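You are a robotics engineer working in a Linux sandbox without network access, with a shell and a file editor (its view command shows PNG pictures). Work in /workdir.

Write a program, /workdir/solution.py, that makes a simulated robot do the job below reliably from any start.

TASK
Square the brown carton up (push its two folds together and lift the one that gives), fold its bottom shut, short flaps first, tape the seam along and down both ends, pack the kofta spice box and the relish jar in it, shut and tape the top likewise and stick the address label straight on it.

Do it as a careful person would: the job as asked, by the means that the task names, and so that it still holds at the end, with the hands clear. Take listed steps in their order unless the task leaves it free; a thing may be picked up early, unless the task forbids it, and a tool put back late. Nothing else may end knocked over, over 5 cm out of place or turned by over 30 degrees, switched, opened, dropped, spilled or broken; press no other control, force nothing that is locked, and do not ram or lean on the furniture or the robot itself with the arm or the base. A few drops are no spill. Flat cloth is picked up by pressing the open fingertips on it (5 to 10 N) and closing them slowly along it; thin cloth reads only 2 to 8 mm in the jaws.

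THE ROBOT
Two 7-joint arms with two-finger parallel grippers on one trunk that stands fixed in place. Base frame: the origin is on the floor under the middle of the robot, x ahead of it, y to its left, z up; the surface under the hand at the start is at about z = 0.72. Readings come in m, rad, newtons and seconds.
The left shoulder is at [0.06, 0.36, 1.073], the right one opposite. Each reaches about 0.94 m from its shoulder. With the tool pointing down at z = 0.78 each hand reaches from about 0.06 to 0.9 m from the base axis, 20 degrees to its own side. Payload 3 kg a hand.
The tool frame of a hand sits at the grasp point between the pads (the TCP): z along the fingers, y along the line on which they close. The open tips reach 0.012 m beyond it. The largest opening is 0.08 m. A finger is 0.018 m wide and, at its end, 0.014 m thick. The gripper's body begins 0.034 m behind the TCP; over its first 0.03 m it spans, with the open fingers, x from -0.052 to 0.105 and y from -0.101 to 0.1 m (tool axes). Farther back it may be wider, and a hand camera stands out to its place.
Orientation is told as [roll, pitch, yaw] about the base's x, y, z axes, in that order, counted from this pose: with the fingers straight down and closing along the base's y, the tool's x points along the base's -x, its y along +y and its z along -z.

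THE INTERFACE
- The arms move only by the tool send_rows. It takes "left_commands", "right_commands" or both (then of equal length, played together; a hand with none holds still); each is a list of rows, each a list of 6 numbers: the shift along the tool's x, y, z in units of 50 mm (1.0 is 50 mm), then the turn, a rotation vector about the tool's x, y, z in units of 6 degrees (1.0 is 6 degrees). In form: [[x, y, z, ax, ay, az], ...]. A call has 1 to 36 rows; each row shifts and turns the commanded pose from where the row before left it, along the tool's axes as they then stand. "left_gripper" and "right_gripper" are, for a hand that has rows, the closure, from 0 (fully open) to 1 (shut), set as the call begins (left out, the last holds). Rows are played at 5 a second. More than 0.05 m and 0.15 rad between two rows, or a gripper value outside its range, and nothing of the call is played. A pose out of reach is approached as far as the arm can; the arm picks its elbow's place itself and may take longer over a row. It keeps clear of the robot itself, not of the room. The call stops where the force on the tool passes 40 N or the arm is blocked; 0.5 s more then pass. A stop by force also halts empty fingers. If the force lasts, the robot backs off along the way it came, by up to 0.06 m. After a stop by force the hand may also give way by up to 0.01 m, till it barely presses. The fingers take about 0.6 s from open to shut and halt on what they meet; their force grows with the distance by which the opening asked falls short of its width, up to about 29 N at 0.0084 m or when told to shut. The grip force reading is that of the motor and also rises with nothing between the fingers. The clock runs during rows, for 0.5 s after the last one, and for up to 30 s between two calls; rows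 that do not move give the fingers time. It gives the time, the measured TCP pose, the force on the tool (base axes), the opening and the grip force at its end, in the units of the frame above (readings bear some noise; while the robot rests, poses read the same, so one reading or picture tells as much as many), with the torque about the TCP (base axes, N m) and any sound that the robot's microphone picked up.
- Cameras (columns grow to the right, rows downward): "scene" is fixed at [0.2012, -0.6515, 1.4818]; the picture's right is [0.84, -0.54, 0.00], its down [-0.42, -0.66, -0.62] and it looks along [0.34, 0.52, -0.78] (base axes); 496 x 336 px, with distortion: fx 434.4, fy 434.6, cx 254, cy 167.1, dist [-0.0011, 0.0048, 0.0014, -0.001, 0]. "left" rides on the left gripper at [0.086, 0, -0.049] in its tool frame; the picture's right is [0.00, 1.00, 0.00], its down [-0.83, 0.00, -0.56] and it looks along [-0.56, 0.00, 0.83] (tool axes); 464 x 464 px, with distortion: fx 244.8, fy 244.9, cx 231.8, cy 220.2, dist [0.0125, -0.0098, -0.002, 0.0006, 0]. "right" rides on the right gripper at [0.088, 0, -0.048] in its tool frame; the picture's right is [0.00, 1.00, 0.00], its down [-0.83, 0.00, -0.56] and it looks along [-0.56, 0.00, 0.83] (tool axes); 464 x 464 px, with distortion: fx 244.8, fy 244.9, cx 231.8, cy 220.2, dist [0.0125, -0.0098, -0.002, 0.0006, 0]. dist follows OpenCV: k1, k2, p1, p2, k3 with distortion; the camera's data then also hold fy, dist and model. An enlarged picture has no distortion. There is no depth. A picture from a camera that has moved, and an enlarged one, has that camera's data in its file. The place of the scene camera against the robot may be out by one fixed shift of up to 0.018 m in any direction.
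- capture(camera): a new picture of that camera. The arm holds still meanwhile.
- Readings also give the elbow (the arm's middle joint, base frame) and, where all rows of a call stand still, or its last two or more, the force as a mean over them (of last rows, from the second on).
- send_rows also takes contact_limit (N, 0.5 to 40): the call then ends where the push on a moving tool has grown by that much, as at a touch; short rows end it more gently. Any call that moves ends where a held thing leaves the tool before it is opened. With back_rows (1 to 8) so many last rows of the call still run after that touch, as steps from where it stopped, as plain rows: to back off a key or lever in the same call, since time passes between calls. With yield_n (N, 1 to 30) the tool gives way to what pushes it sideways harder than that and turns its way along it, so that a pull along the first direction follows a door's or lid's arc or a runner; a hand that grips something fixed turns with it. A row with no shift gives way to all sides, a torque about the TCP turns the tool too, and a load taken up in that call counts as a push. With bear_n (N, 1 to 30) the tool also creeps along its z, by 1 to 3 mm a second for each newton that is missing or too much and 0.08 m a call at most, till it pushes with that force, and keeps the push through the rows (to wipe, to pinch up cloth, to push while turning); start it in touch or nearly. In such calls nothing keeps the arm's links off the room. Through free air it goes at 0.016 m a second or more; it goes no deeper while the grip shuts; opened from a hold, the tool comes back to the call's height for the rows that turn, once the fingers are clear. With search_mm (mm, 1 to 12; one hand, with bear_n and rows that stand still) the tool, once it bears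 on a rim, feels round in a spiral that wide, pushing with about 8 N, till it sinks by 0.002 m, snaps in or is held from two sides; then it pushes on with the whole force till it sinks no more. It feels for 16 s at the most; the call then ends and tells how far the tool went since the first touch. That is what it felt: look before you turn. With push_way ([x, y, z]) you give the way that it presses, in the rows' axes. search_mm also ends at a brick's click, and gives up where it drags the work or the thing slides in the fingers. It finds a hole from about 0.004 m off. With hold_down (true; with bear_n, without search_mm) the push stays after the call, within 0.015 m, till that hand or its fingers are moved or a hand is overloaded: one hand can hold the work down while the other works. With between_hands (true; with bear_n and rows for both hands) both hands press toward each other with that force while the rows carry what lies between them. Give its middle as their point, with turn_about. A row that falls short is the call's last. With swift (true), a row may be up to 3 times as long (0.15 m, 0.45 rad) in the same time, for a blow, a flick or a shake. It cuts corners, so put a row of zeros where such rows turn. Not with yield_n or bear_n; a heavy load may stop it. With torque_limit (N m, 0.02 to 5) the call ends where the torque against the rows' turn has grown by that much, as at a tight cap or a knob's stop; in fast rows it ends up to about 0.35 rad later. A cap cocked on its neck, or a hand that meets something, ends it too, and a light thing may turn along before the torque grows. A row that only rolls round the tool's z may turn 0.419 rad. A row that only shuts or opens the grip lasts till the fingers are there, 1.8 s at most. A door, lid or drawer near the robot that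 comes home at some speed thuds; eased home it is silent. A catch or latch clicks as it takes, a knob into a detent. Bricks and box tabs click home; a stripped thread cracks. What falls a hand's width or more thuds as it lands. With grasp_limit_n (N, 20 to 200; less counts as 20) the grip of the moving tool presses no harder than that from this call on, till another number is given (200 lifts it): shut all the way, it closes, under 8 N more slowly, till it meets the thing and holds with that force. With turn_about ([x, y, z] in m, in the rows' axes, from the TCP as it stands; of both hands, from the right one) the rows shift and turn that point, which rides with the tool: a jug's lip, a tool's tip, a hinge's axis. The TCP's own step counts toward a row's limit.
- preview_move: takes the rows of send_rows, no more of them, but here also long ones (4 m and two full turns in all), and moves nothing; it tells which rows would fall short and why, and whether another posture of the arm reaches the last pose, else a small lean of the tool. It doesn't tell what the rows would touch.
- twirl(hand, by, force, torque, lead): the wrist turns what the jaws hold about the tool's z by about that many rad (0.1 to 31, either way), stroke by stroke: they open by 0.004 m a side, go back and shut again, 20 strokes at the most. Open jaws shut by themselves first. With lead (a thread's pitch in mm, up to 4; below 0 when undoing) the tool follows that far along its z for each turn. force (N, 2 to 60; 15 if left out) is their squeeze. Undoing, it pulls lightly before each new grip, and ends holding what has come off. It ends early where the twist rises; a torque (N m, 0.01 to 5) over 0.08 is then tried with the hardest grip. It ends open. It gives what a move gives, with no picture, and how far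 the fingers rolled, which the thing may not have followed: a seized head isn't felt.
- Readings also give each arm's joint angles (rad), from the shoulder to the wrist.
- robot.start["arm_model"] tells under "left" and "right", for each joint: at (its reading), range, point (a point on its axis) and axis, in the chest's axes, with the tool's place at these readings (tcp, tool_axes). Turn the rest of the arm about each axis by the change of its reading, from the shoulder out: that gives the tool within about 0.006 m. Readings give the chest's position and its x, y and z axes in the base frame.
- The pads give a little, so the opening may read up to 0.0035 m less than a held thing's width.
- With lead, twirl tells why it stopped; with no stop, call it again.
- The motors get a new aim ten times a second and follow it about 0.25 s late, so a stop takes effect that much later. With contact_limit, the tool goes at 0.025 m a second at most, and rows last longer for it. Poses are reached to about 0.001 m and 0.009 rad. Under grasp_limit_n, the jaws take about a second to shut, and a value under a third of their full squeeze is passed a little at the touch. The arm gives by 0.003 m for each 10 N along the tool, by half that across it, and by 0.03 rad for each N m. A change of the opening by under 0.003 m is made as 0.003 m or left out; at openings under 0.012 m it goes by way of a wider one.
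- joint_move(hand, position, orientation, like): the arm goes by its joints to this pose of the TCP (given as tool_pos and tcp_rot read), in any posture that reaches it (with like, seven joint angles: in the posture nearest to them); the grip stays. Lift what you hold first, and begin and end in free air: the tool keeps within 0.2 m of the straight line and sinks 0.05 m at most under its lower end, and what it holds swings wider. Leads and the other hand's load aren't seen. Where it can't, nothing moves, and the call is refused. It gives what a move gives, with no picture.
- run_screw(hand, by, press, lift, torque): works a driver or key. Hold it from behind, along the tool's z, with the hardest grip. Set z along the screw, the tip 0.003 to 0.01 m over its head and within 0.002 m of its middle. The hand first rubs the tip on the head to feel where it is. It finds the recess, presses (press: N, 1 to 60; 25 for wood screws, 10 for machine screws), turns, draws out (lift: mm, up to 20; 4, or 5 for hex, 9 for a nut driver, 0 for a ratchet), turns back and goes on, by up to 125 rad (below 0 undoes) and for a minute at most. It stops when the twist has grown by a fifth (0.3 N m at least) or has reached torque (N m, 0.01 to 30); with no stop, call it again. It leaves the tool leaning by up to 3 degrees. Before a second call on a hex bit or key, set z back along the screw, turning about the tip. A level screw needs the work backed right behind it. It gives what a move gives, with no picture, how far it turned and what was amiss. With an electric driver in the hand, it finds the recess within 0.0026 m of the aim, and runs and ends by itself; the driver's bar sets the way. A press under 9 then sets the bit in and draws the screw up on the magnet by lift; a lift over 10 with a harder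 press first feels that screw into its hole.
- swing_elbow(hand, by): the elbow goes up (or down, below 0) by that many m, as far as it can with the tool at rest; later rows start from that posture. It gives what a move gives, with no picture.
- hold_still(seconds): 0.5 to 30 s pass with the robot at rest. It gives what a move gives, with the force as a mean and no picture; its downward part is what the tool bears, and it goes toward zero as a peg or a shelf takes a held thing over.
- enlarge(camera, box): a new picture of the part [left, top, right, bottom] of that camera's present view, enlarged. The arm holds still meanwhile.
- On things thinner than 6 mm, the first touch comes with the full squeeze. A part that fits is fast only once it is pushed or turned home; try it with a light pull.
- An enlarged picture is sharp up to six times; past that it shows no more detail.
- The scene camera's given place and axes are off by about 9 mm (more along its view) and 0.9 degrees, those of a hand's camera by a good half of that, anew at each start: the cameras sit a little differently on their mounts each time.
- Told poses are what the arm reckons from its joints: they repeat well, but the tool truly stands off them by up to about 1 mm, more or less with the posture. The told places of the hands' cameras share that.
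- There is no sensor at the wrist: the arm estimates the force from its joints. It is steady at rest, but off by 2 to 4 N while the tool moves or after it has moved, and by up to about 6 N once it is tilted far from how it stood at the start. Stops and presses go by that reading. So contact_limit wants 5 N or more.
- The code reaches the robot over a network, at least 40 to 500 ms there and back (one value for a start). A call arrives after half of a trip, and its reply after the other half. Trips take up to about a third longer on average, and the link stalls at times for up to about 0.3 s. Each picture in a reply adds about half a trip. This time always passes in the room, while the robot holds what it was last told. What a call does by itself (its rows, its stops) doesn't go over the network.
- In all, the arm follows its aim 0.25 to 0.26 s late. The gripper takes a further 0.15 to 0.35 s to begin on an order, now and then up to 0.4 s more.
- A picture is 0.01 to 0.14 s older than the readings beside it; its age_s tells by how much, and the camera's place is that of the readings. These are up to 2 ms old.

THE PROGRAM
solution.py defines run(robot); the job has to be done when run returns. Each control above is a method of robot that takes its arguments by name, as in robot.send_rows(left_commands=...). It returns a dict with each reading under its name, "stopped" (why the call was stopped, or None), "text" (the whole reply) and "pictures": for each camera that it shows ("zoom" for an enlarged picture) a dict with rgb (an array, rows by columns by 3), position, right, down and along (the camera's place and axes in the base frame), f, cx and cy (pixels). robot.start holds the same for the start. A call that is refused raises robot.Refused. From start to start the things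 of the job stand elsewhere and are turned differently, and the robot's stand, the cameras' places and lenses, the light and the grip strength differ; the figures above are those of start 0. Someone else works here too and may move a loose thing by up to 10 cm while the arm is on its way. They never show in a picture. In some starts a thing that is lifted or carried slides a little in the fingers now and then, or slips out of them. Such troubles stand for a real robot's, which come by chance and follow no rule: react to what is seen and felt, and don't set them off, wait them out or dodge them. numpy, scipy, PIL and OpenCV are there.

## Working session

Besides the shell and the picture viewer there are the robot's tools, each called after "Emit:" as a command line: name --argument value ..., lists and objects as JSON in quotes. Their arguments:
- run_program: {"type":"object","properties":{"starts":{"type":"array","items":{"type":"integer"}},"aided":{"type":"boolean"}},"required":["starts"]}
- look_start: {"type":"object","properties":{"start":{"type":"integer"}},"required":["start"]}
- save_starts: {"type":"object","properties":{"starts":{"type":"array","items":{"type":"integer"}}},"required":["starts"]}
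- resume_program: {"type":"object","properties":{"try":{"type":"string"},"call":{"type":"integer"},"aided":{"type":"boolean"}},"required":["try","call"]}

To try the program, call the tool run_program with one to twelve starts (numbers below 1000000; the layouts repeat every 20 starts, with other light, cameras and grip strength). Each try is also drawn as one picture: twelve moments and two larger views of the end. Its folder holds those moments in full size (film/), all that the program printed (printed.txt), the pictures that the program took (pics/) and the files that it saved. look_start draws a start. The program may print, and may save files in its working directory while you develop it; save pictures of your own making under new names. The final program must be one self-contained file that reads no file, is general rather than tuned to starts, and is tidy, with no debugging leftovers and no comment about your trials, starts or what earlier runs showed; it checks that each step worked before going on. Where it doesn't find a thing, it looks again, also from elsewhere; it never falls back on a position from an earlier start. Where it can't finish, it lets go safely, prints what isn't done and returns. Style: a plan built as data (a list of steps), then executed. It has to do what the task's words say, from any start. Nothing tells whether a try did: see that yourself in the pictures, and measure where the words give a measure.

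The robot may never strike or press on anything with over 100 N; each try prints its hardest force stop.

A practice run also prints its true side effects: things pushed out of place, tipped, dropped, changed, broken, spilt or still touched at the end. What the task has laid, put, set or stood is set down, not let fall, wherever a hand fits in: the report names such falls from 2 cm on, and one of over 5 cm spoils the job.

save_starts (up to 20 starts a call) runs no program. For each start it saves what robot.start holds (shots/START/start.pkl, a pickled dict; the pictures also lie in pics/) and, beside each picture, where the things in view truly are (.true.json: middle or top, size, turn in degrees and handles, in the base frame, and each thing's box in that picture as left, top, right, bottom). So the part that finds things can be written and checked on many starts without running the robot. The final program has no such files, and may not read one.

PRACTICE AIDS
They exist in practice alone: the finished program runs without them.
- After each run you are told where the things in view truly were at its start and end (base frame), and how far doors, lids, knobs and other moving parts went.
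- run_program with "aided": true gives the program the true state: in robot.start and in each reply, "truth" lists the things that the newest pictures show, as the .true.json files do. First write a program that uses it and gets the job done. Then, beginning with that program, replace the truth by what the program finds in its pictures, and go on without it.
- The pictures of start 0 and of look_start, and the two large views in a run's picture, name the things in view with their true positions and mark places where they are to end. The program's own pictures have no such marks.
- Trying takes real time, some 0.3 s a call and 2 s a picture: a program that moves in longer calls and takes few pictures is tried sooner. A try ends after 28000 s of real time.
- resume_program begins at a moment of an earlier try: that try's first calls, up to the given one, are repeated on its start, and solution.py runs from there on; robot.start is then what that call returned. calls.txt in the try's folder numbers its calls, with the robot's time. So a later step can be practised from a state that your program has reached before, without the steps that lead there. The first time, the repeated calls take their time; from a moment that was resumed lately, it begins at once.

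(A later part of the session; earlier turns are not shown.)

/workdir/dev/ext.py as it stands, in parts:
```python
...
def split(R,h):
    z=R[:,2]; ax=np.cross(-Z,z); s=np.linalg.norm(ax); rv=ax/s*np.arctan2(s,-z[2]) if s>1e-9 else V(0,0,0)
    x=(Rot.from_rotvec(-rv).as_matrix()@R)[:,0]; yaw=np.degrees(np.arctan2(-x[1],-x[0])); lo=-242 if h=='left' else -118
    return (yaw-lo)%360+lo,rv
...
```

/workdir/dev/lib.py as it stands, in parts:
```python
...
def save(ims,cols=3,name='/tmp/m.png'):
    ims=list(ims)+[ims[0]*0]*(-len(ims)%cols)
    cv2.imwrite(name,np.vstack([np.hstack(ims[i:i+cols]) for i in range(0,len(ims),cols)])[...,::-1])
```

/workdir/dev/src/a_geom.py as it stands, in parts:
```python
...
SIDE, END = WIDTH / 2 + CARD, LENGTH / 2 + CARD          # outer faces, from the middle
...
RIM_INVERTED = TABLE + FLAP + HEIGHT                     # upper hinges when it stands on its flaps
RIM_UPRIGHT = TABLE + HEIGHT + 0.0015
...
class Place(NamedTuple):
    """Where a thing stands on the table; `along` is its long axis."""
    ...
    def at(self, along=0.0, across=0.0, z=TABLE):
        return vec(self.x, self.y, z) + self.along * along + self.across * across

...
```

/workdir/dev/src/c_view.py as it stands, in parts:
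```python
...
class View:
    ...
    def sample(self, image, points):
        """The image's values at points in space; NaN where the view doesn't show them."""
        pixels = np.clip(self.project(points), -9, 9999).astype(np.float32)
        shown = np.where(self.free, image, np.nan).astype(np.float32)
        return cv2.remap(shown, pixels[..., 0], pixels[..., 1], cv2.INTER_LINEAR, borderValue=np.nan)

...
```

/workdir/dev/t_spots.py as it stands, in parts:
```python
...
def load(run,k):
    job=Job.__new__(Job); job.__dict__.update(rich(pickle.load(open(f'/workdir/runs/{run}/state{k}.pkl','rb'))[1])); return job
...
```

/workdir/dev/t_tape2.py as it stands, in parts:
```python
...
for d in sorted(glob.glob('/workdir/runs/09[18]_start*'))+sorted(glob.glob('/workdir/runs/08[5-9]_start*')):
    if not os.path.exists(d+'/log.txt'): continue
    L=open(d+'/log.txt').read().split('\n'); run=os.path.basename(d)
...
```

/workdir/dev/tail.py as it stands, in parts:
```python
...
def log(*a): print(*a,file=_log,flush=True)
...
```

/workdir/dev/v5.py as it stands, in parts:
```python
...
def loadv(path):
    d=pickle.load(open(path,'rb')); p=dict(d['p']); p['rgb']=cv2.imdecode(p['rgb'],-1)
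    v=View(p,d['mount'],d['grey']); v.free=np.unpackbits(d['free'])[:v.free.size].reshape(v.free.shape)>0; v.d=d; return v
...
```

Emit:
run_program --starts '[97,98,99,95,87,107,110,96,94,85]' --aided true

```text
start 97: the program ran to its end; ended at 899 s after 431 calls; force stops 0; side effects: none; picture: runs/101_start97/film.png
truly, at the start (base frame, m): brown carton middle [0.514, -0.128, 0.722], turned -87.0 degrees; kofta spice box middle [0.6, 0.199, 0.74], turned -64.0 degrees; brown carton inside top [0.469, -0.13, 0.798], turned -87.0 degrees; relish jar middle [0.393, 0.045, 0.752], turned -58.0 degrees; address label middle [0.594, 0.065, 0.795], turned -88.0 degrees; brown carton back bottom flap middle [0.432, -0.282, 0.731], turned to 0.0 degrees (shut 90.0, open 0.0); brown carton back wall middle [0.521, -0.277, 0.731], turned to 178.0 degrees (shut 90.0, open 0.0); label feeder middle [0.62, 0.066, 0.757], turned -88.0 degrees; brown carton right bottom flap middle [0.438, -0.316, 0.724], turned to -0.0 degrees (shut 90.0, open 0.0); brown carton right wall middle [0.523, -0.313, 0.724], turned to 2.0 degrees (shut 90.0, open 0.0); brown carton front bottom flap middle [0.425, -0.132, 0.722], turned to 0.0 degrees (shut 90.0, open 0.0); brown carton left bottom flap middle [0.428, -0.097, 0.728], turned to 0.0 degrees (shut 90.0, open 0.0); brown carton left wall middle [0.512, -0.093, 0.728], turned to 2.0 degrees (shut 90.0, open 0.0); brown carton back top flap middle [0.61, -0.273, 0.731], turned to 0.0 degrees (shut 90.0, open 0.0); brown carton front top flap middle [0.603, -0.123, 0.722], turned to 0.0 degrees (shut 90.0, open 0.0); brown carton left top flap middle [0.597, -0.089, 0.728], turned to 0.0 degrees (shut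 90.0, open 0.0)
truly, at the end (base frame, m): brown carton middle [0.459, -0.083, 0.773], turned 28.0 degrees; address label middle [0.469, -0.128, 0.825], turned -61.0 degrees; brown carton front top flap middle [0.477, -0.117, 0.823], turned to 90.1 degrees (shut 90.0, open 0.0); brown carton left top flap middle [0.432, -0.185, 0.819], turned to 89.8 degrees (shut 90.0, open 0.0); brown carton back top flap middle [0.517, -0.183, 0.823], turned to 90.0 degrees (shut 90.0, open 0.0); brown carton back wall middle [0.535, -0.217, 0.772], turned to 91.4 degrees (shut 90.0, open 0.0); brown carton left wall middle [0.398, -0.204, 0.772], turned to 88.6 degrees (shut 90.0, open 0.0); brown carton right top flap middle [0.562, -0.116, 0.819], turned to 89.8 degrees (shut 90.0, open 0.0); red tape gun middle [0.49, -0.495, 0.749], turned 12.0 degrees; brown carton right wall middle [0.595, -0.097, 0.772], turned to 88.6 degrees (shut 90.0, open 0.0); label feeder middle [0.62, 0.066, 0.757], turned -88.0 degrees; leaflet middle [0.8, -0.184, 0.853], turned -88.0 degrees
truly, parts that move: brown carton back bottom flap turns from 90 (shut) to 0 (open) degrees: 0 at the start, -18.5 to 90.3 on the way, 90 at the end; brown carton back wall turns from 90 (shut) to 0 (open) degrees: 178 at the start, 45 to 178 on the way, 91.4 at the end; brown carton right bottom flap turns from 90 (shut) to 0 (open) degrees: -0 at the start, -0 to 117.5 on the way, 89.7 at the end; brown carton right wall turns from 90 (shut) to 0 (open) degrees: 2 at the start, 2 to 135 on the way, 88.6 at the end; brown carton front bottom flap turns from 90 (shut) to 0 (open) degrees: 0 at the start, -2.4 to 90.3 on the way, 89.9 at the end; brown carton left bottom flap turns from 90 (shut) to 0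 (open) degrees: 0 at the start, 0 to 113.7 on the way, 89.7 at the end; brown carton left wall turns from 90 (shut) to 0 (open) degrees: 2 at the start, 2 to 135 on the way, 88.6 at the end; brown carton back top flap turns from 90 (shut) to 0 (open) degrees: 0 at the start, -98.8 to 90.3 on the way, 90 at the end
The carton is packed, taped and labelled.

start 98: the program ran to its end; ended at 895 s after 410 calls; force stops 0; side effects: none; picture: runs/101_start98/film.png
truly, at the start (base frame, m): brown carton middle [0.717, -0.161, 0.722], turned -90.0 degrees; kofta spice box middle [0.486, 0.114, 0.74], turned 127.0 degrees; brown carton inside top [0.672, -0.161, 0.798], turned -90.0 degrees; relish jar middle [0.521, -0.003, 0.752], turned -79.0 degrees; address label middle [0.659, 0.115, 0.795], turned -70.0 degrees; brown carton back bottom flap middle [0.627, -0.31, 0.731], turned to 0.0 degrees (shut 90.0, open 0.0); brown carton right bottom flap middle [0.631, -0.346, 0.724], turned to -0.0 degrees (shut 90.0, open 0.0); brown carton back wall middle [0.716, -0.311, 0.731], turned to 178.0 degrees (shut 90.0, open 0.0); brown carton right wall middle [0.716, -0.346, 0.724], turned to 2.0 degrees (shut 90.0, open 0.0); label feeder middle [0.683, 0.124, 0.757], turned -70.0 degrees; brown carton front bottom flap middle [0.628, -0.161, 0.722], turned to 0.0 degrees (shut 90.0, open 0.0); brown carton left bottom flap middle [0.632, -0.125, 0.728], turned to 0.0 degrees (shut 90.0, open 0.0); brown carton back top flap middle [0.805, -0.311, 0.731], turned to 0.0 degrees (shut 90.0, open 0.0); brown carton right top flap middle [0.801, -0.346, 0.724], turned to -0.0 degrees (shut 90.0, open 0.0); brown carton left wall middle [0.717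, -0.126, 0.728], turned to 2.0 degrees (shut 90.0, open 0.0); red tape gun middle [0.592, -0.575, 0.749], turned 34.0 degrees
truly, at the end (base frame, m): brown carton middle [0.508, -0.093, 0.773], turned 20.0 degrees; address label middle [0.513, -0.137, 0.825], turned -70.0 degrees; brown carton front top flap middle [0.522, -0.129, 0.823], turned to 90.1 degrees (shut 90.0, open 0.0); brown carton back top flap middle [0.551, -0.2, 0.823], turned to 90.0 degrees (shut 90.0, open 0.0); brown carton left top flap middle [0.467, -0.189, 0.819], turned to 89.8 degrees (shut 90.0, open 0.0); brown carton back wall middle [0.564, -0.236, 0.772], turned to 91.4 degrees (shut 90.0, open 0.0); brown carton left wall middle [0.431, -0.203, 0.772], turned to 88.6 degrees (shut 90.0, open 0.0); brown carton right top flap middle [0.606, -0.14, 0.819], turned to 89.8 degrees (shut 90.0, open 0.0); brown carton right wall middle [0.641, -0.127, 0.772], turned to 88.6 degrees (shut 90.0, open 0.0); red tape gun middle [0.589, -0.578, 0.749], turned 35.0 degrees; label feeder middle [0.683, 0.124, 0.757], turned -70.0 degrees
truly, parts that move: brown carton back bottom flap turns from 90 (shut) to 0 (open) degrees: 0 at the start, -19.1 to 90.4 on the way, 90 at the end; brown carton right bottom flap turns from 90 (shut) to 0 (open) degrees: -0 at the start, -0 to 111.4 on the way, 89.7 at the end; brown carton back wall turns from 90 (shut) to 0 (open) degrees: 178 at the start, 45 to 178 on the way, 91.4 at the end; brown carton right wall turns from 90 (shut) to 0 (open) degrees: 2 at the start, 2 to 135 on the way, 88.6 at the end; brown carton front bottom flap turns from 90 (shut) to 0 (open) degrees: 0 at the start, -2.3 to 90.3 on the way, 89.9 at the end; brown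 carton left bottom flap turns from 90 (shut) to 0 (open) degrees: 0 at the start, 0 to 113.5 on the way, 89.7 at the end; brown carton back top flap turns from 90 (shut) to 0 (open) degrees: 0 at the start, -99.3 to 90.3 on the way, 90 at the end; brown carton right top flap turns from 90 (shut) to 0 (open) degrees: -0 at the start, -0 to 119.2 on the way, 89.8 at the end
The carton is packed, taped and labelled.

start 99: the program ran to its end; ended at 974 s after 421 calls; force stops 0; side effects: none; picture: runs/101_start99/film.png
truly, at the start (base frame, m): brown carton middle [0.569, -0.23, 0.722], turned -103.0 degrees; kofta spice box middle [0.466, 0.147, 0.74], turned -28.0 degrees; brown carton inside top [0.526, -0.22, 0.798], turned -103.0 degrees; relish jar middle [0.437, -0.008, 0.752], turned -149.0 degrees; address label middle [0.642, 0.093, 0.795], turned -83.0 degrees; label feeder middle [0.668, 0.096, 0.757], turned -83.0 degrees; brown carton back top flap middle [0.622, -0.397, 0.731], turned to 0.0 degrees (shut 90.0, open 0.0); brown carton back wall middle [0.535, -0.376, 0.731], turned to 178.0 degrees (shut 90.0, open 0.0); brown carton front top flap middle [0.656, -0.251, 0.722], turned to 0.0 degrees (shut 90.0, open 0.0); brown carton right top flap middle [0.61, -0.43, 0.724], turned to -0.0 degrees (shut 90.0, open 0.0); brown carton right wall middle [0.527, -0.411, 0.724], turned to 2.0 degrees (shut 90.0, open 0.0); brown carton left top flap middle [0.66, -0.215, 0.728], turned to 0.0 degrees (shut 90.0, open 0.0); brown carton left wall middle [0.577, -0.196, 0.728], turned to 2.0 degrees (shut 90.0, open 0.0); brown carton back bottom flap middle [0.449, -0.356, 0.731], turned to 0.0 degrees (shut 90.0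, open 0.0); brown carton right bottom flap middle [0.445, -0.391, 0.724], turned to -0.0 degrees (shut 90.0, open 0.0); brown carton front bottom flap middle [0.483, -0.21, 0.722], turned to 0.0 degrees (shut 90.0, open 0.0)
truly, at the end (base frame, m): brown carton middle [0.494, -0.117, 0.773], turned 18.0 degrees; address label middle [0.497, -0.162, 0.825], turned -72.0 degrees; brown carton front top flap middle [0.506, -0.153, 0.823], turned to 90.1 degrees (shut 90.0, open 0.0); brown carton back top flap middle [0.533, -0.226, 0.823], turned to 90.0 degrees (shut 90.0, open 0.0); brown carton left top flap middle [0.449, -0.212, 0.819], turned to 89.8 degrees (shut 90.0, open 0.0); brown carton back wall middle [0.545, -0.262, 0.772], turned to 91.3 degrees (shut 90.0, open 0.0); brown carton left wall middle [0.413, -0.225, 0.772], turned to 88.7 degrees (shut 90.0, open 0.0); brown carton right top flap middle [0.59, -0.167, 0.819], turned to 89.8 degrees (shut 90.0, open 0.0); brown carton right wall middle [0.626, -0.154, 0.773], turned to 88.7 degrees (shut 90.0, open 0.0); red tape gun middle [0.58, -0.636, 0.749], turned -6.0 degrees; label feeder middle [0.668, 0.096, 0.757], turned -83.0 degrees
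truly, parts that move: brown carton back top flap turns from 90 (shut) to 0 (open) degrees: 0 at the start, -99.6 to 90.5 on the way, 90 at the end; brown carton back wall turns from 90 (shut) to 0 (open) degrees: 178 at the start, 45 to 178 on the way, 91.3 at the end; brown carton front top flap turns from 90 (shut) to 0 (open) degrees: 0 at the start, -99.1 to 90.3 on the way, 90.1 at the end; brown carton right top flap turns from 90 (shut) to 0 (open) degrees: -0 at the start, -0 to 119.3 on the way, 89.8 at the end; brown carton right wall turns from 90 (shut) to 0 (open) degrees: 2 at the start, 2 to 135 on the way, 88.7 at the end; brown carton left top flap turns from 90 (shut) to 0 (open) degrees: 0 at the start, 0 to 117.2 on the way, 89.8 at the end; brown carton left wall turns from 90 (shut) to 0 (open) degrees: 2 at the start, 2 to 135 on the way, 88.7 at the end; brown carton back bottom flap turns from 90 (shut) to 0 (open) degrees: 0 at the start, -13.5 to 90.3 on the way, 90 at the end
Trouble on trying to tape the bottom: stopped in row 6 (right hand): the held thing left the tool; the command
The carton is packed, taped and labelled.

start 95: the program ran to its end; ended at 856 s after 404 calls; force stops 0; side effects: none; picture: runs/101_start95/film.png
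truly, at the start (base frame, m): brown carton middle [0.576, -0.168, 0.722], turned -93.0 degrees; kofta spice box middle [0.606, 0.058, 0.74], turned -25.0 degrees; brown carton inside top [0.531, -0.166, 0.798], turned -93.0 degrees; relish jar middle [0.47, -0.024, 0.752], turned -12.0 degrees; address label middle [0.758, 0.026, 0.795], turned -94.0 degrees; brown carton back bottom flap middle [0.479, -0.313, 0.731], turned to 0.0 degrees (shut 90.0, open 0.0); brown carton right bottom flap middle [0.481, -0.348, 0.724], turned to -0.0 degrees (shut 90.0, open 0.0); brown carton back wall middle [0.568, -0.318, 0.731], turned to 178.0 degrees (shut 90.0, open 0.0); brown carton front bottom flap middle [0.487, -0.163, 0.722], turned to 0.0 degrees (shut 90.0, open 0.0); brown carton left bottom flap middle [0.493, -0.129, 0.728], turned to 0.0 degrees (shut 90.0, open 0.0); brown carton right wall middle [0.566, -0.353, 0.724], turned to 2.0 degrees (shut 90.0, open 0.0); brown carton left wall middle [0.578, -0.133, 0.728], turned to 2.0 degrees (shut 90.0, open 0.0); brown carton back top flap middle [0.656, -0.323, 0.731], turned to 0.0 degrees (shut 90.0, open 0.0); brown carton right top flap middle [0.65, -0.358, 0.724], turned to -0.0 degrees (shut 90.0, open 0.0); brown carton front top flap middle [0.664, -0.173, 0.722], turned to 0.0 degrees (shut 90.0, open 0.0); brown carton left top flap middle [0.662, -0.138, 0.728], turned to 0.0 degrees (shut 90.0, open 0.0)
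truly, at the end (base frame, m): brown carton middle [0.538, -0.073, 0.773], turned 14.0 degrees; address label middle [0.534, -0.119, 0.825], turned -75.0 degrees; brown carton back top flap middle [0.567, -0.185, 0.823], turned to 90.0 degrees (shut 90.0, open 0.0); brown carton front top flap middle [0.547, -0.11, 0.823], turned to 90.1 degrees (shut 90.0, open 0.0); brown carton left top flap middle [0.486, -0.165, 0.819], turned to 89.8 degrees (shut 90.0, open 0.0); brown carton back wall middle [0.576, -0.222, 0.772], turned to 90.7 degrees (shut 90.0, open 0.0); brown carton right top flap middle [0.629, -0.13, 0.819], turned to 89.8 degrees (shut 90.0, open 0.0); brown carton left wall middle [0.449, -0.174, 0.772], turned to 89.3 degrees (shut 90.0, open 0.0); brown carton right wall middle [0.666, -0.121, 0.772], turned to 89.3 degrees (shut 90.0, open 0.0)
truly, parts that move: brown carton back bottom flap turns from 90 (shut) to 0 (open) degrees: 0 at the start, -19.7 to 90.3 on the way, 90 at the end; brown carton right bottom flap turns from 90 (shut) to 0 (open) degrees: -0 at the start, -0 to 115.3 on the way, 89.7 at the end; brown carton back wall turns from 90 (shut) to 0 (open) degrees: 178 at the start, 45 to 178 on the way, 90.7 at the end; brown carton front bottom flap turns from 90 (shut) to 0 (open) degrees: 0 at the start, -2.4 to 90.3 on the way, 89.9 at the end; brown carton left bottom flap turns from 90 (shut) to 0 (open) degrees: 0 at the start, 0 to 112.6 on the way, 89.7 at the end; brown carton right wall turns from 90 (shut) to 0 (open) degrees: 2 at the start, 2 to 135 on the way, 89.3 at the end; brown carton left wall turns from 90 (shut) to 0 (open) degrees: 2 at the start, 2 to 135 on the way, 89.3 at the end; brown carton back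 top flap turns from 90 (shut) to 0 (open) degrees: 0 at the start, -99.3 to 90.6 on the way, 90 at the end
The carton is packed, taped and labelled.

start 87: the program ran to its end; ended at 955 s after 427 calls; force stops 0; side effects: none; picture: runs/101_start87/film.png
truly, at the start (base frame, m): brown carton middle [0.489, -0.215, 0.722], turned -86.0 degrees; kofta spice box middle [0.405, 0.08, 0.74], turned 60.0 degrees; brown carton inside top [0.444, -0.219, 0.798], turned -86.0 degrees; relish jar middle [0.4, -0.021, 0.752], turned 126.0 degrees; address label middle [0.587, -0.024, 0.795], turned -91.0 degrees; brown carton back wall middle [0.5, -0.365, 0.731], turned to 178.0 degrees (shut 90.0, open 0.0); label feeder middle [0.613, -0.025, 0.757], turned -91.0 degrees; red tape gun middle [0.477, -0.559, 0.749], turned 11.0 degrees; brown carton back bottom flap middle [0.411, -0.371, 0.731], turned to 0.0 degrees (shut 90.0, open 0.0); brown carton back top flap middle [0.588, -0.358, 0.731], turned to 0.0 degrees (shut 90.0, open 0.0); brown carton front bottom flap middle [0.4, -0.222, 0.722], turned to 0.0 degrees (shut 90.0, open 0.0); brown carton front top flap middle [0.577, -0.209, 0.722], turned to 0.0 degrees (shut 90.0, open 0.0); brown carton left wall middle [0.486, -0.18, 0.728], turned to 2.0 degrees (shut 90.0, open 0.0); brown carton left bottom flap middle [0.402, -0.186, 0.728], turned to 0.0 degrees (shut 90.0, open 0.0); brown carton left top flap middle [0.571, -0.174, 0.728], turned to 0.0 degrees (shut 90.0, open 0.0); leaflet middle [0.831, -0.281, 0.853], turned -77.0 degrees
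truly, at the end (base frame, m): brown carton middle [0.493, -0.158, 0.773], turned 28.0 degrees; address label middle [0.503, -0.204, 0.825], turned -62.0 degrees; brown carton front top flap middle [0.511, -0.192, 0.823], turned to 90.1 degrees (shut 90.0, open 0.0); brown carton left top flap middle [0.464, -0.26, 0.819], turned to 89.8 degrees (shut 90.0, open 0.0); brown carton back top flap middle [0.549, -0.26, 0.823], turned to 90.0 degrees (shut 90.0, open 0.0); brown carton back wall middle [0.566, -0.294, 0.772], turned to 90.8 degrees (shut 90.0, open 0.0); brown carton left wall middle [0.431, -0.278, 0.773], turned to 89.2 degrees (shut 90.0, open 0.0); brown carton right top flap middle [0.595, -0.192, 0.819], turned to 89.8 degrees (shut 90.0, open 0.0); red tape gun middle [0.478, -0.561, 0.749], turned 14.0 degrees; brown carton right wall middle [0.629, -0.174, 0.773], turned to 89.2 degrees (shut 90.0, open 0.0); label feeder middle [0.613, -0.025, 0.757], turned -91.0 degrees; leaflet middle [0.831, -0.281, 0.853], turned -77.0 degrees
truly, parts that move: brown carton back wall turns from 90 (shut) to 0 (open) degrees: 178 at the start, 45 to 178 on the way, 90.8 at the end; brown carton back bottom flap turns from 90 (shut) to 0 (open) degrees: 0 at the start, -17.8 to 90.5 on the way, 90 at the end; brown carton back top flap turns from 90 (shut) to 0 (open) degrees: 0 at the start, -99.9 to 90.3 on the way, 90 at the end; brown carton front bottom flap turns from 90 (shut) to 0 (open) degrees: 0 at the start, -2.4 to 90.3 on the way, 89.9 at the end; brown carton front top flap turns from 90 (shut) to 0 (open) degrees: 0 at the start, -99.3 to 90.3 on the way, 90.1 at the end; brown carton left wall turns from 90 (shut) to 0 (open) degrees: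 2 at the start, 2 to 135 on the way, 89.2 at the end; brown carton left bottom flap turns from 90 (shut) to 0 (open) degrees: 0 at the start, 0 to 113.3 on the way, 89.7 at the end; brown carton left top flap turns from 90 (shut) to 0 (open) degrees: 0 at the start, 0 to 117.6 on the way, 89.8 at the end
The carton is packed, taped and labelled.

start 107: the program ran to its end; ended at 994 s after 453 calls; force stops 0; side effects: none; picture: runs/101_start107/film.png
truly, at the start (base frame, m): brown carton middle [0.489, -0.215, 0.722], turned -86.0 degrees; kofta spice box middle [0.405, 0.08, 0.74], turned 60.0 degrees; brown carton inside top [0.444, -0.219, 0.798], turned -86.0 degrees; relish jar middle [0.4, -0.021, 0.752], turned 126.0 degrees; address label middle [0.587, -0.024, 0.795], turned -91.0 degrees; brown carton back top flap middle [0.588, -0.358, 0.731], turned to 0.0 degrees (shut 90.0, open 0.0); brown carton right top flap middle [0.587, -0.394, 0.724], turned to -0.0 degrees (shut 90.0, open 0.0); brown carton back wall middle [0.5, -0.365, 0.731], turned to 178.0 degrees (shut 90.0, open 0.0); red tape gun middle [0.477, -0.559, 0.749], turned 11.0 degrees; brown carton back bottom flap middle [0.411, -0.371, 0.731], turned to 0.0 degrees (shut 90.0, open 0.0); brown carton right bottom flap middle [0.418, -0.406, 0.724], turned to -0.0 degrees (shut 90.0, open 0.0); label feeder middle [0.613, -0.025, 0.757], turned -91.0 degrees; brown carton front top flap middle [0.577, -0.209, 0.722], turned to 0.0 degrees (shut 90.0, open 0.0); brown carton left top flap middle [0.571, -0.174, 0.728], turned to 0.0 degrees (shut 90.0, open 0.0); brown carton left wall middle [0.486, -0.18, 0.728], turned to 2.0 degrees (shut 90.0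, open 0.0); leaflet middle [0.831, -0.281, 0.853], turned -77.0 degrees
truly, at the end (base frame, m): brown carton middle [0.498, -0.166, 0.773], turned 28.0 degrees; address label middle [0.509, -0.208, 0.825], turned -62.0 degrees; brown carton front top flap middle [0.517, -0.199, 0.823], turned to 90.1 degrees (shut 90.0, open 0.0); brown carton left top flap middle [0.471, -0.267, 0.819], turned to 89.8 degrees (shut 90.0, open 0.0); brown carton back top flap middle [0.556, -0.266, 0.823], turned to 89.9 degrees (shut 90.0, open 0.0); brown carton left wall middle [0.438, -0.286, 0.773], turned to 88.9 degrees (shut 90.0, open 0.0); brown carton back wall middle [0.574, -0.299, 0.772], turned to 91.1 degrees (shut 90.0, open 0.0); brown carton right top flap middle [0.601, -0.198, 0.819], turned to 89.8 degrees (shut 90.0, open 0.0); red tape gun middle [0.478, -0.553, 0.749], turned 13.0 degrees; brown carton right wall middle [0.634, -0.179, 0.773], turned to 88.9 degrees (shut 90.0, open 0.0); label feeder middle [0.613, -0.025, 0.757], turned -91.0 degrees; leaflet middle [0.831, -0.281, 0.853], turned -77.0 degrees
truly, parts that move: brown carton back top flap turns from 90 (shut) to 0 (open) degrees: 0 at the start, -98.3 to 90.6 on the way, 89.9 at the end; brown carton right top flap turns from 90 (shut) to 0 (open) degrees: -0 at the start, -0 to 121.1 on the way, 89.8 at the end; brown carton back wall turns from 90 (shut) to 0 (open) degrees: 178 at the start, 45 to 178 on the way, 91.1 at the end; brown carton back bottom flap turns from 90 (shut) to 0 (open) degrees: 0 at the start, -16.2 to 90.3 on the way, 90 at the end; brown carton right bottom flap turns from 90 (shut) to 0 (open) degrees: -0 at the start, -0 to 112.9 on the way, 89.7 at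 the end; brown carton front top flap turns from 90 (shut) to 0 (open) degrees: 0 at the start, -99 to 90.3 on the way, 90.1 at the end; brown carton left top flap turns from 90 (shut) to 0 (open) degrees: 0 at the start, 0 to 117.2 on the way, 89.8 at the end; brown carton left wall turns from 90 (shut) to 0 (open) degrees: 2 at the start, 2 to 135 on the way, 88.9 at the end
Trouble on trying to pack the spice box: stopped in row 6 (right hand): the held thing left the tool; the comm
The carton is packed, taped and labelled.

start 110: the program ran to its end; ended at 1012 s after 419 calls; force stops 0; side effects: none; picture: runs/101_start110/film.png
truly, at the start (base frame, m): brown carton middle [0.6, -0.225, 0.722], turned -90.0 degrees; kofta spice box middle [0.516, 0.037, 0.74], turned -58.0 degrees; brown carton inside top [0.555, -0.225, 0.798], turned -90.0 degrees; relish jar middle [0.597, 0.071, 0.752], turned 86.0 degrees; address label middle [0.695, 0.03, 0.795], turned -90.0 degrees; brown carton back bottom flap middle [0.511, -0.375, 0.731], turned to 0.0 degrees (shut 90.0, open 0.0); brown carton front bottom flap middle [0.511, -0.225, 0.722], turned to 0.0 degrees (shut 90.0, open 0.0); brown carton left bottom flap middle [0.515, -0.19, 0.728], turned to 0.0 degrees (shut 90.0, open 0.0); brown carton right bottom flap middle [0.515, -0.41, 0.724], turned to -0.0 degrees (shut 90.0, open 0.0); brown carton back wall middle [0.6, -0.375, 0.731], turned to 178.0 degrees (shut 90.0, open 0.0); label feeder middle [0.721, 0.03, 0.757], turned -90.0 degrees; brown carton left wall middle [0.6, -0.19, 0.728], turned to 2.0 degrees (shut 90.0, open 0.0); brown carton right wall middle [0.6, -0.41, 0.724], turned to 2.0 degrees (shut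 90.0, open 0.0); brown carton back top flap middle [0.689, -0.375, 0.731], turned to 0.0 degrees (shut 90.0, open 0.0); brown carton front top flap middle [0.689, -0.225, 0.722], turned to 0.0 degrees (shut 90.0, open 0.0); brown carton left top flap middle [0.685, -0.19, 0.728], turned to 0.0 degrees (shut 90.0, open 0.0)
truly, at the end (base frame, m): brown carton middle [0.515, -0.088, 0.773], turned 19.0 degrees; address label middle [0.521, -0.132, 0.825], turned -71.0 degrees; brown carton front top flap middle [0.527, -0.124, 0.823], turned to 90.1 degrees (shut 90.0, open 0.0); brown carton back top flap middle [0.556, -0.196, 0.823], turned to 90.0 degrees (shut 90.0, open 0.0); brown carton left top flap middle [0.472, -0.184, 0.819], turned to 89.8 degrees (shut 90.0, open 0.0); brown carton back wall middle [0.569, -0.232, 0.772], turned to 91.4 degrees (shut 90.0, open 0.0); brown carton left wall middle [0.436, -0.197, 0.772], turned to 88.6 degrees (shut 90.0, open 0.0); brown carton right top flap middle [0.612, -0.137, 0.819], turned to 89.8 degrees (shut 90.0, open 0.0); brown carton right wall middle [0.647, -0.123, 0.772], turned to 88.6 degrees (shut 90.0, open 0.0); label feeder middle [0.721, 0.03, 0.757], turned -90.0 degrees
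truly, parts that move: brown carton back bottom flap turns from 90 (shut) to 0 (open) degrees: 0 at the start, -14.9 to 90.3 on the way, 90 at the end; brown carton front bottom flap turns from 90 (shut) to 0 (open) degrees: 0 at the start, -2.3 to 90.3 on the way, 89.9 at the end; brown carton left bottom flap turns from 90 (shut) to 0 (open) degrees: 0 at the start, 0 to 112.8 on the way, 89.7 at the end; brown carton right bottom flap turns from 90 (shut) to 0 (open) degrees: -0 at the start, -0 to 114.6 on the way, 89.7 at the end; brown carton back wall turns from 90 (shut) to 0 (open) degrees: 178 at the start, 45 to 178 on the way, 91.4 at the end; brown carton left wall turns from 90 (shut) to 0 (open) degrees: 2 at the start, 2 to 135 on the way, 88.6 at the end; brown carton right wall turns from 90 (shut) to 0 (open) degrees: 2 at the start, 2 to 135 on the way, 88.6 at the end; brown carton back top flap turns from 90 (shut) to 0 (open) degrees: 0 at the start, -98.5 to 90.5 on the way, 90 at the end
The carton is packed, taped and labelled.

start 96: the program ran to its end; ended at 985 s after 419 calls; force stops 0; side effects: none; picture: runs/101_start96/film.png
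truly, at the start (base frame, m): brown carton middle [0.588, -0.107, 0.722], turned -78.0 degrees; kofta spice box middle [0.59, 0.289, 0.74], turned -69.0 degrees; brown carton inside top [0.544, -0.116, 0.798], turned -78.0 degrees; relish jar middle [0.594, 0.116, 0.752], turned -63.0 degrees; address label middle [0.805, 0.135, 0.795], turned -84.0 degrees; brown carton back wall middle [0.618, -0.254, 0.731], turned to 178.0 degrees (shut 90.0, open 0.0); brown carton back top flap middle [0.705, -0.236, 0.731], turned to 0.0 degrees (shut 90.0, open 0.0); brown carton back bottom flap middle [0.531, -0.272, 0.731], turned to 0.0 degrees (shut 90.0, open 0.0); brown carton right bottom flap middle [0.542, -0.306, 0.724], turned to -0.0 degrees (shut 90.0, open 0.0); brown carton left wall middle [0.581, -0.073, 0.728], turned to 2.0 degrees (shut 90.0, open 0.0); brown carton front top flap middle [0.675, -0.089, 0.722], turned to 0.0 degrees (shut 90.0, open 0.0); brown carton front bottom flap middle [0.501, -0.125, 0.722], turned to 0.0 degrees (shut 90.0, open 0.0); brown carton left top flap middle [0.664, -0.056, 0.728], turned to 0.0 degrees (shut 90.0, open 0.0); brown carton left bottom flap middle [0.498, -0.09, 0.728], turned to 0.0 degrees (shut 90.0, open 0.0); label feeder middle [0.831, 0.137, 0.757], turned -84.0 degrees; red tape gun middle [0.703, -0.489, 0.749], turned 34.0 degrees
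truly, at the end (base frame, m): brown carton middle [0.553, -0.077, 0.773], turned 19.0 degrees; address label middle [0.555, -0.121, 0.825], turned -70.0 degrees; brown carton front top flap middle [0.566, -0.113, 0.823], turned to 90.1 degrees (shut 90.0, open 0.0); brown carton back top flap middle [0.596, -0.184, 0.823], turned to 90.0 degrees (shut 90.0, open 0.0); brown carton left top flap middle [0.511, -0.172, 0.819], turned to 89.8 degrees (shut 90.0, open 0.0); brown carton back wall middle [0.608, -0.22, 0.772], turned to 91.9 degrees (shut 90.0, open 0.0); brown carton left wall middle [0.475, -0.186, 0.772], turned to 88.1 degrees (shut 90.0, open 0.0); brown carton right top flap middle [0.651, -0.125, 0.819], turned to 89.8 degrees (shut 90.0, open 0.0); brown carton right wall middle [0.686, -0.112, 0.772], turned to 88.1 degrees (shut 90.0, open 0.0); red tape gun middle [0.698, -0.486, 0.749], turned 36.0 degrees
truly, parts that move: brown carton back wall turns from 90 (shut) to 0 (open) degrees: 178 at the start, 45 to 178 on the way, 91.9 at the end; brown carton back top flap turns from 90 (shut) to 0 (open) degrees: 0 at the start, -98.7 to 90.5 on the way, 90 at the end; brown carton back bottom flap turns from 90 (shut) to 0 (open) degrees: 0 at the start, -13 to 90.4 on the way, 90 at the end; brown carton right bottom flap turns from 90 (shut) to 0 (open) degrees: -0 at the start, -0 to 113.3 on the way, 89.7 at the end; brown carton left wall turns from 90 (shut) to 0 (open) degrees: 2 at the start, 2 to 135 on the way, 88.1 at the end; brown carton front top flap turns from 90 (shut) to 0 (open) degrees: 0 at the start, -99.1 to 90.3 on the way, 90.1 at the end; brown carton front bottom flap turns from 90 (shut) to 0 (open) degrees: 0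 at the start, -2.3 to 90.3 on the way, 90 at the end; brown carton left top flap turns from 90 (shut) to 0 (open) degrees: 0 at the start, 0 to 120.1 on the way, 89.8 at the end
The carton is packed, taped and labelled.

start 94: the program ran to its end; ended at 1033 s after 477 calls; force stops 0; side effects: none; picture: runs/101_start94/film.png
truly, at the start (base frame, m): brown carton middle [0.612, -0.225, 0.722], turned -87.0 degrees; kofta spice box middle [0.494, 0.128, 0.74], turned -80.0 degrees; brown carton inside top [0.568, -0.227, 0.798], turned -87.0 degrees; relish jar middle [0.45, -0.075, 0.752], turned 142.0 degrees; address label middle [0.708, 0.02, 0.795], turned -109.0 degrees; brown carton back wall middle [0.62, -0.374, 0.731], turned to 178.0 degrees (shut 90.0, open 0.0); brown carton back bottom flap middle [0.531, -0.379, 0.731], turned to 0.0 degrees (shut 90.0, open 0.0); brown carton right wall middle [0.622, -0.41, 0.724], turned to 2.0 degrees (shut 90.0, open 0.0); brown carton right bottom flap middle [0.537, -0.414, 0.724], turned to -0.0 degrees (shut 90.0, open 0.0); brown carton back top flap middle [0.709, -0.37, 0.731], turned to 0.0 degrees (shut 90.0, open 0.0); label feeder middle [0.732, 0.012, 0.757], turned -109.0 degrees; brown carton front bottom flap middle [0.524, -0.229, 0.722], turned to 0.0 degrees (shut 90.0, open 0.0); brown carton left wall middle [0.61, -0.19, 0.728], turned to 2.0 degrees (shut 90.0, open 0.0); brown carton left bottom flap middle [0.526, -0.194, 0.728], turned to 0.0 degrees (shut 90.0, open 0.0); leaflet middle [0.869, -0.417, 0.853], turned -89.0 degrees; brown carton front top flap middle [0.701, -0.22, 0.722], turned to 0.0 degrees (shut 90.0, open 0.0)
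truly, at the end (base frame, m): brown carton middle [0.501, -0.088, 0.773], turned 19.0 degrees; address label middle [0.506, -0.133, 0.825], turned -71.0 degrees; brown carton front top flap middle [0.513, -0.124, 0.823], turned to 90.2 degrees (shut 90.0, open 0.0); brown carton back top flap middle [0.542, -0.196, 0.823], turned to 90.1 degrees (shut 90.0, open 0.0); brown carton left top flap middle [0.458, -0.183, 0.819], turned to 89.8 degrees (shut 90.0, open 0.0); brown carton back wall middle [0.555, -0.232, 0.772], turned to 91.8 degrees (shut 90.0, open 0.0); brown carton right top flap middle [0.598, -0.137, 0.819], turned to 89.8 degrees (shut 90.0, open 0.0); brown carton left wall middle [0.422, -0.196, 0.772], turned to 88.2 degrees (shut 90.0, open 0.0); brown carton right wall middle [0.634, -0.124, 0.772], turned to 88.2 degrees (shut 90.0, open 0.0); label feeder middle [0.732, 0.012, 0.757], turned -109.0 degrees
truly, parts that move: brown carton back wall turns from 90 (shut) to 0 (open) degrees: 178 at the start, 45 to 178 on the way, 91.8 at the end; brown carton back bottom flap turns from 90 (shut) to 0 (open) degrees: 0 at the start, -11.2 to 90.3 on the way, 90 at the end; brown carton right wall turns from 90 (shut) to 0 (open) degrees: 2 at the start, 2 to 135 on the way, 88.2 at the end; brown carton right bottom flap turns from 90 (shut) to 0 (open) degrees: -0 at the start, -0 to 115 on the way, 89.7 at the end; brown carton back top flap turns from 90 (shut) to 0 (open) degrees: 0 at the start, -98.8 to 90.3 on the way, 90.1 at the end; brown carton front bottom flap turns from 90 (shut) to 0 (open) degrees: 0 at the start, -2.2 to 90.2 on the way, 89.9 at the end; brown carton left wall turns from 90 (shut) to 0 (open) degrees: 2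 at the start, 2 to 135 on the way, 88.2 at the end; brown carton left bottom flap turns from 90 (shut) to 0 (open) degrees: 0 at the start, 0 to 116.8 on the way, 89.7 at the end
Trouble on trying to tape the bottom: the gun has slid in the fingers
Trouble on trying to tape the top: the gun has slid in the fingers
The carton is packed, taped and labelled.

start 85: the program ran to its end; ended at 925 s after 403 calls; force stops 0; side effects: none; picture: runs/101_start85/film.png
truly, at the start (base frame, m): brown carton middle [0.518, -0.052, 0.722], turned -110.0 degrees; kofta spice box middle [0.519, 0.266, 0.74], turned -146.0 degrees; brown carton inside top [0.476, -0.037, 0.798], turned -110.0 degrees; relish jar middle [0.537, 0.155, 0.752], turned 51.0 degrees; address label middle [0.677, 0.128, 0.795], turned -95.0 degrees; brown carton back wall middle [0.467, -0.193, 0.731], turned to 178.0 degrees (shut 90.0, open 0.0); brown carton back top flap middle [0.55, -0.224, 0.731], turned to 0.0 degrees (shut 90.0, open 0.0); brown carton front top flap middle [0.602, -0.083, 0.722], turned to 0.0 degrees (shut 90.0, open 0.0); brown carton left top flap middle [0.61, -0.048, 0.728], turned to 0.0 degrees (shut 90.0, open 0.0); brown carton left wall middle [0.53, -0.019, 0.728], turned to 2.0 degrees (shut 90.0, open 0.0); brown carton right top flap middle [0.535, -0.255, 0.724], turned to -0.0 degrees (shut 90.0, open 0.0); brown carton right wall middle [0.455, -0.226, 0.724], turned to 2.0 degrees (shut 90.0, open 0.0); label feeder middle [0.702, 0.126, 0.757], turned -95.0 degrees; brown carton back bottom flap middle [0.383, -0.163, 0.731], turned to 0.0 degrees (shut 90.0, open 0.0); brown carton front bottom flap middle [0.435, -0.022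, 0.722], turned to 0.0 degrees (shut 90.0, open 0.0); brown carton left bottom flap middle [0.45, 0.01, 0.728], turned to 0.0 degrees (shut 90.0, open 0.0)
truly, at the end (base frame, m): brown carton middle [0.511, -0.049, 0.773], turned 28.0 degrees; address label middle [0.519, -0.092, 0.825], turned -61.0 degrees; brown carton front top flap middle [0.528, -0.083, 0.823], turned to 90.1 degrees (shut 90.0, open 0.0); brown carton left top flap middle [0.482, -0.15, 0.819], turned to 89.8 degrees (shut 90.0, open 0.0); brown carton back top flap middle [0.567, -0.15, 0.823], turned to 90.0 degrees (shut 90.0, open 0.0); brown carton left wall middle [0.449, -0.169, 0.772], turned to 88.9 degrees (shut 90.0, open 0.0); brown carton back wall middle [0.585, -0.183, 0.772], turned to 91.1 degrees (shut 90.0, open 0.0); brown carton right top flap middle [0.613, -0.082, 0.819], turned to 89.8 degrees (shut 90.0, open 0.0); brown carton right wall middle [0.647, -0.064, 0.772], turned to 88.9 degrees (shut 90.0, open 0.0); red tape gun middle [0.585, -0.463, 0.749], turned 6.0 degrees; label feeder middle [0.703, 0.125, 0.757], turned -95.0 degrees
truly, parts that move: brown carton back wall turns from 90 (shut) to 0 (open) degrees: 178 at the start, 45 to 178 on the way, 91.1 at the end; brown carton back top flap turns from 90 (shut) to 0 (open) degrees: 0 at the start, -98.8 to 90.3 on the way, 90 at the end; brown carton front top flap turns from 90 (shut) to 0 (open) degrees: 0 at the start, -97.8 to 90.3 on the way, 90.1 at the end; brown carton left top flap turns from 90 (shut) to 0 (open) degrees: 0 at the start, 0 to 116.5 on the way, 89.8 at the end; brown carton left wall turns from 90 (shut) to 0 (open) degrees: 2 at the start, 2 to 135 on the way, 88.9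 at the end; brown carton right top flap turns from 90 (shut) to 0 (open) degrees: -0 at the start, -0 to 118.3 on the way, 89.8 at the end; brown carton right wall turns from 90 (shut) to 0 (open) degrees: 2 at the start, 2 to 135 on the way, 88.9 at the end; brown carton back bottom flap turns from 90 (shut) to 0 (open) degrees: 0 at the start, -19.7 to 90.4 on the way, 90 at the end
The carton is packed, taped and labelled.
```

```bash
cd /workdir/dev; python sm.py 101
```

```text
101_start85 last 22 | c 511 -49 773 y28 t90 w89 t 90 90 90 90
     limits  forces 20L27@peel_label:1798
101_start87 last 22 | c 493 -158 773 y28 t90 w89 t 90 90 90 90
101_start94 last 22 | c 501 -88 773 y19 t90 w88 t 90 90 90 90
     9 rouble('the gun has slid in the fingers') 47
     18 rouble('the gun has slid in the fingers') 47
101_start95 last 22 | c 538 -73 773 y14 t90 w89 t 90 90 90 90
101_start96 last 22 | c 553 -77 773 y19 t90 w88 t 90 90 90 90
101_start97 last 22 | c 459 -83 773 y28 t90 w89 t 90 90 90 90
101_start98 last 22 | c 508 -93 773 y20 t90 w89 t 90 90 90 90
101_start99 last 22 | c 494 -117 773 y18 t90 w89 t 90 90 90 90
     9/141 tape_seam:1650 STOP the held thing left the tool; the commanded p
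     9 rouble('stopped in row 6 (right hand): the held thing left the tool; the commanded pose is now the
101_start107 last 22 | c 498 -166 773 y28 t90 w89 t 90 90 90 90
     12/217 pack:1752 STOP the held thing left the tool; the commanded p
     12 rouble('stopped in row 6 (right hand): the held thing left the tool; the commanded pose is now the
101_start110 last 22 | c 515 -88 773 y19 t90 w89 t 90 90 90 90
```

View /workdir/runs/101_start96/film.png

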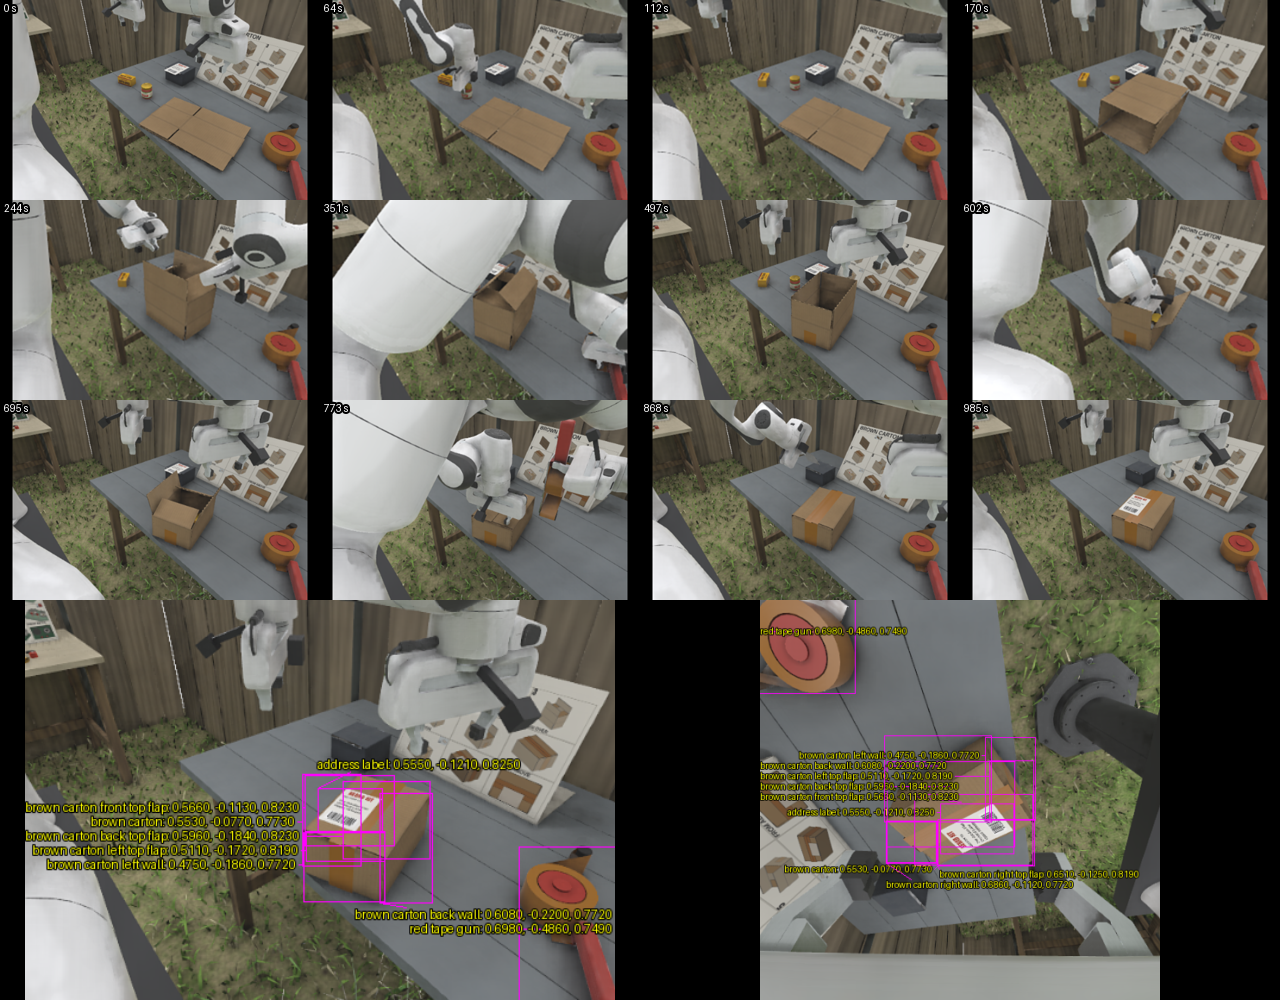

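```bash
cd /workdir/dev; cat v5.py; cat v7.py; ls ../runs/101_start96/film; python - <<'EOF'
import pickle
T=pickle.load(open('/workdir/runs/101_start96/truth22.pkl','rb'))
for k,v in T.items():
    if 'flap' in k or 'wall' in k: continue
    print(k,{a:b for a,b in v.items() if a not in('name','box')})
EOF
```

```text
from lib import *
def loadv(path):
    d=pickle.load(open(path,'rb')); p=dict(d['p']); p['rgb']=cv2.imdecode(p['rgb'],-1)
    v=View(p,d['mount'],d['grey']); v.free=np.unpackbits(d['free'])[:v.free.size].reshape(v.free.shape)>0; v.d=d; return v
if __name__=='__main__':
    ims=[]
    for a in sys.argv[3:]:
        v=loadv(glob.glob(f'/workdir/runs/{sys.argv[1]}*/v{a}*.pkl')[0]); im=draw(v,[],sc=float(sys.argv[2])); cv2.putText(im,a,(5,20),0,.6,(255,255,0)); ims.append(im)
    save(ims,min(len(ims),int(3/float(sys.argv[2]))))
"""v7.py RUN ids: crops round the carton"""
from v5 import *
ims=[]
for a in sys.argv[2:]:
    run,a=(a.split(':') if ':' in a else (sys.argv[1],a))
    v=loadv(glob.glob(f'/workdir/runs/{run}/v{a}*.pkl')[0]); im=draw(v,[]); im=cv2.resize(im[30:330,82:382],None,fx=1.5,fy=1.5,interpolation=cv2.INTER_CUBIC); cv2.putText(im,a,(5,20),0,.6,(255,255,0)); ims.append(im)
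save(ims,min(len(ims),3))
00_0s.png
01_64s.png
02_112s.png
03_170s.png
04_244s.png
05_351s.png
06_497s.png
07_602s.png
08_695s.png
09_773s.png
10_868s.png
11_985s.png
brown carton {'centre': [0.553, -0.077, 0.773], 'size': [0.22, 0.101, 0.004], 'yaw': 19.0, 'tilt': 90, 'foot_top_z': [0.722, 0.823]}
kofta spice box {'centre': [0.569, -0.119, 0.744], 'size': [0.085, 0.045, 0.04], 'yaw': -70.0, 'tilt': 0, 'foot_top_z': [0.723, 0.764]}
brown carton inside {'top': [0.582, -0.147, 0.728], 'size': [0.208, 0.138], 'yaw': 18.0}
relish jar {'centre': [0.596, -0.196, 0.755], 'size': [0.052, 0.052, 0.064], 'yaw': -74.0, 'tilt': 0, 'foot_top_z': [0.723, 0.787]}
address label {'centre': [0.555, -0.121, 0.825], 'size': [0.076, 0.114, 0.0], 'yaw': -70.0, 'tilt': 0, 'foot_top_z': [0.825, 0.825]}
label feeder {'centre': [0.831, 0.137, 0.757], 'size': [0.12, 0.118, 0.075], 'yaw': -84.0, 'tilt': 0, 'foot_top_z': [0.72, 0.795]}
red tape gun {'centre': [0.698, -0.486, 0.749], 'size': [0.307, 0.125, 0.058], 'yaw': 36.0, 'tilt': 0, 'foot_top_z': [0.72, 0.778], 'handles': [[0.633, -0.555, 0.749]]}
leaflet {'centre': [1.016, -0.114, 0.853], 'size': [0.42, 0.193, 0.265], 'yaw': -90.0, 'tilt': 0, 'foot_top_z': [0.72, 0.985]}
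```

```bash
cd /workdir/dev; cat > v8.py <<'EOF'
"""v8.py RUN: rectified lid + both ends after the top taping, bottom after bottom taping, lid at the end"""
from v5 import *
import re
def rich(x):
    if isinstance(x,tuple) and len(x)==2 and isinstance(x[0],str): return tuple(rich(x[1])) if x[0]=='tuple' else {'Place':Place,'Pose':Pose,'Block':Block}[x[0]](*x[1])
    if isinstance(x,list): return [rich(v) for v in x]
    if isinstance(x,dict): return {k:rich(v) for k,v in x.items()}
    return x
def strip(views,c,rim):
    a=np.arange(-END-.1,END+.1,.001); b=np.arange(.08,-.08,-.001); A,B=np.meshgrid(a,b)
    P=c.at(z=rim+.002)+c.along*np.clip(A,-END,END)[...,None]+c.across*B[...,None]-Z*np.maximum(np.abs(A)-END,0)[...,None]
    im=[np.stack([v.sample(ch,P) for ch in np.moveaxis(v.rgb,-1,0)],-1) for v in views]
    pick=np.where(A>0,0,1) if (views[0].told_place-c.at())@c.along>(views[1].told_place-c.at())@c.along else np.where(A>0,1,0)
    out=np.where(pick[...,None]==0,im[0],im[1]); out=np.where(np.isnan(out),np.where(pick[...,None]==0,im[1],im[0]),out)
    return np.clip(np.nan_to_num(out)*125,0,255).astype(np.uint8)
ims=[]
for d in sorted(glob.glob(f'/workdir/runs/{sys.argv[1]}*')):
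    L=open(d+'/log.txt').read(); 
    for k,rim in ((9,RIM_INVERTED),(18,RIM_UPRIGHT),(22,RIM_UPRIGHT)):
        part=re.findall(rf'^== {k} .*?(?=^== |\Z)',L,re.S|re.M)
        if not part: ims.append(np.zeros((160,427,3),np.uint8)); continue
        names=re.findall(r'look (v\d+[lr]) watch',part[-1])[-2:]
        c=Place(*map(float,re.search(r'carton=\(([^)]*)\)',part[-1]).group(1).split(',')))
        im=strip([loadv(f'{d}/{n}.pkl') for n in names],c,rim)[:160,:427].copy(); cv2.putText(im,f'{d.split("start")[1]}:{k}',(3,14),0,.45,(255,255,0)); ims.append(im)
save(ims,3)
EOF
python v8.py 101
```

```text
(no output)
```

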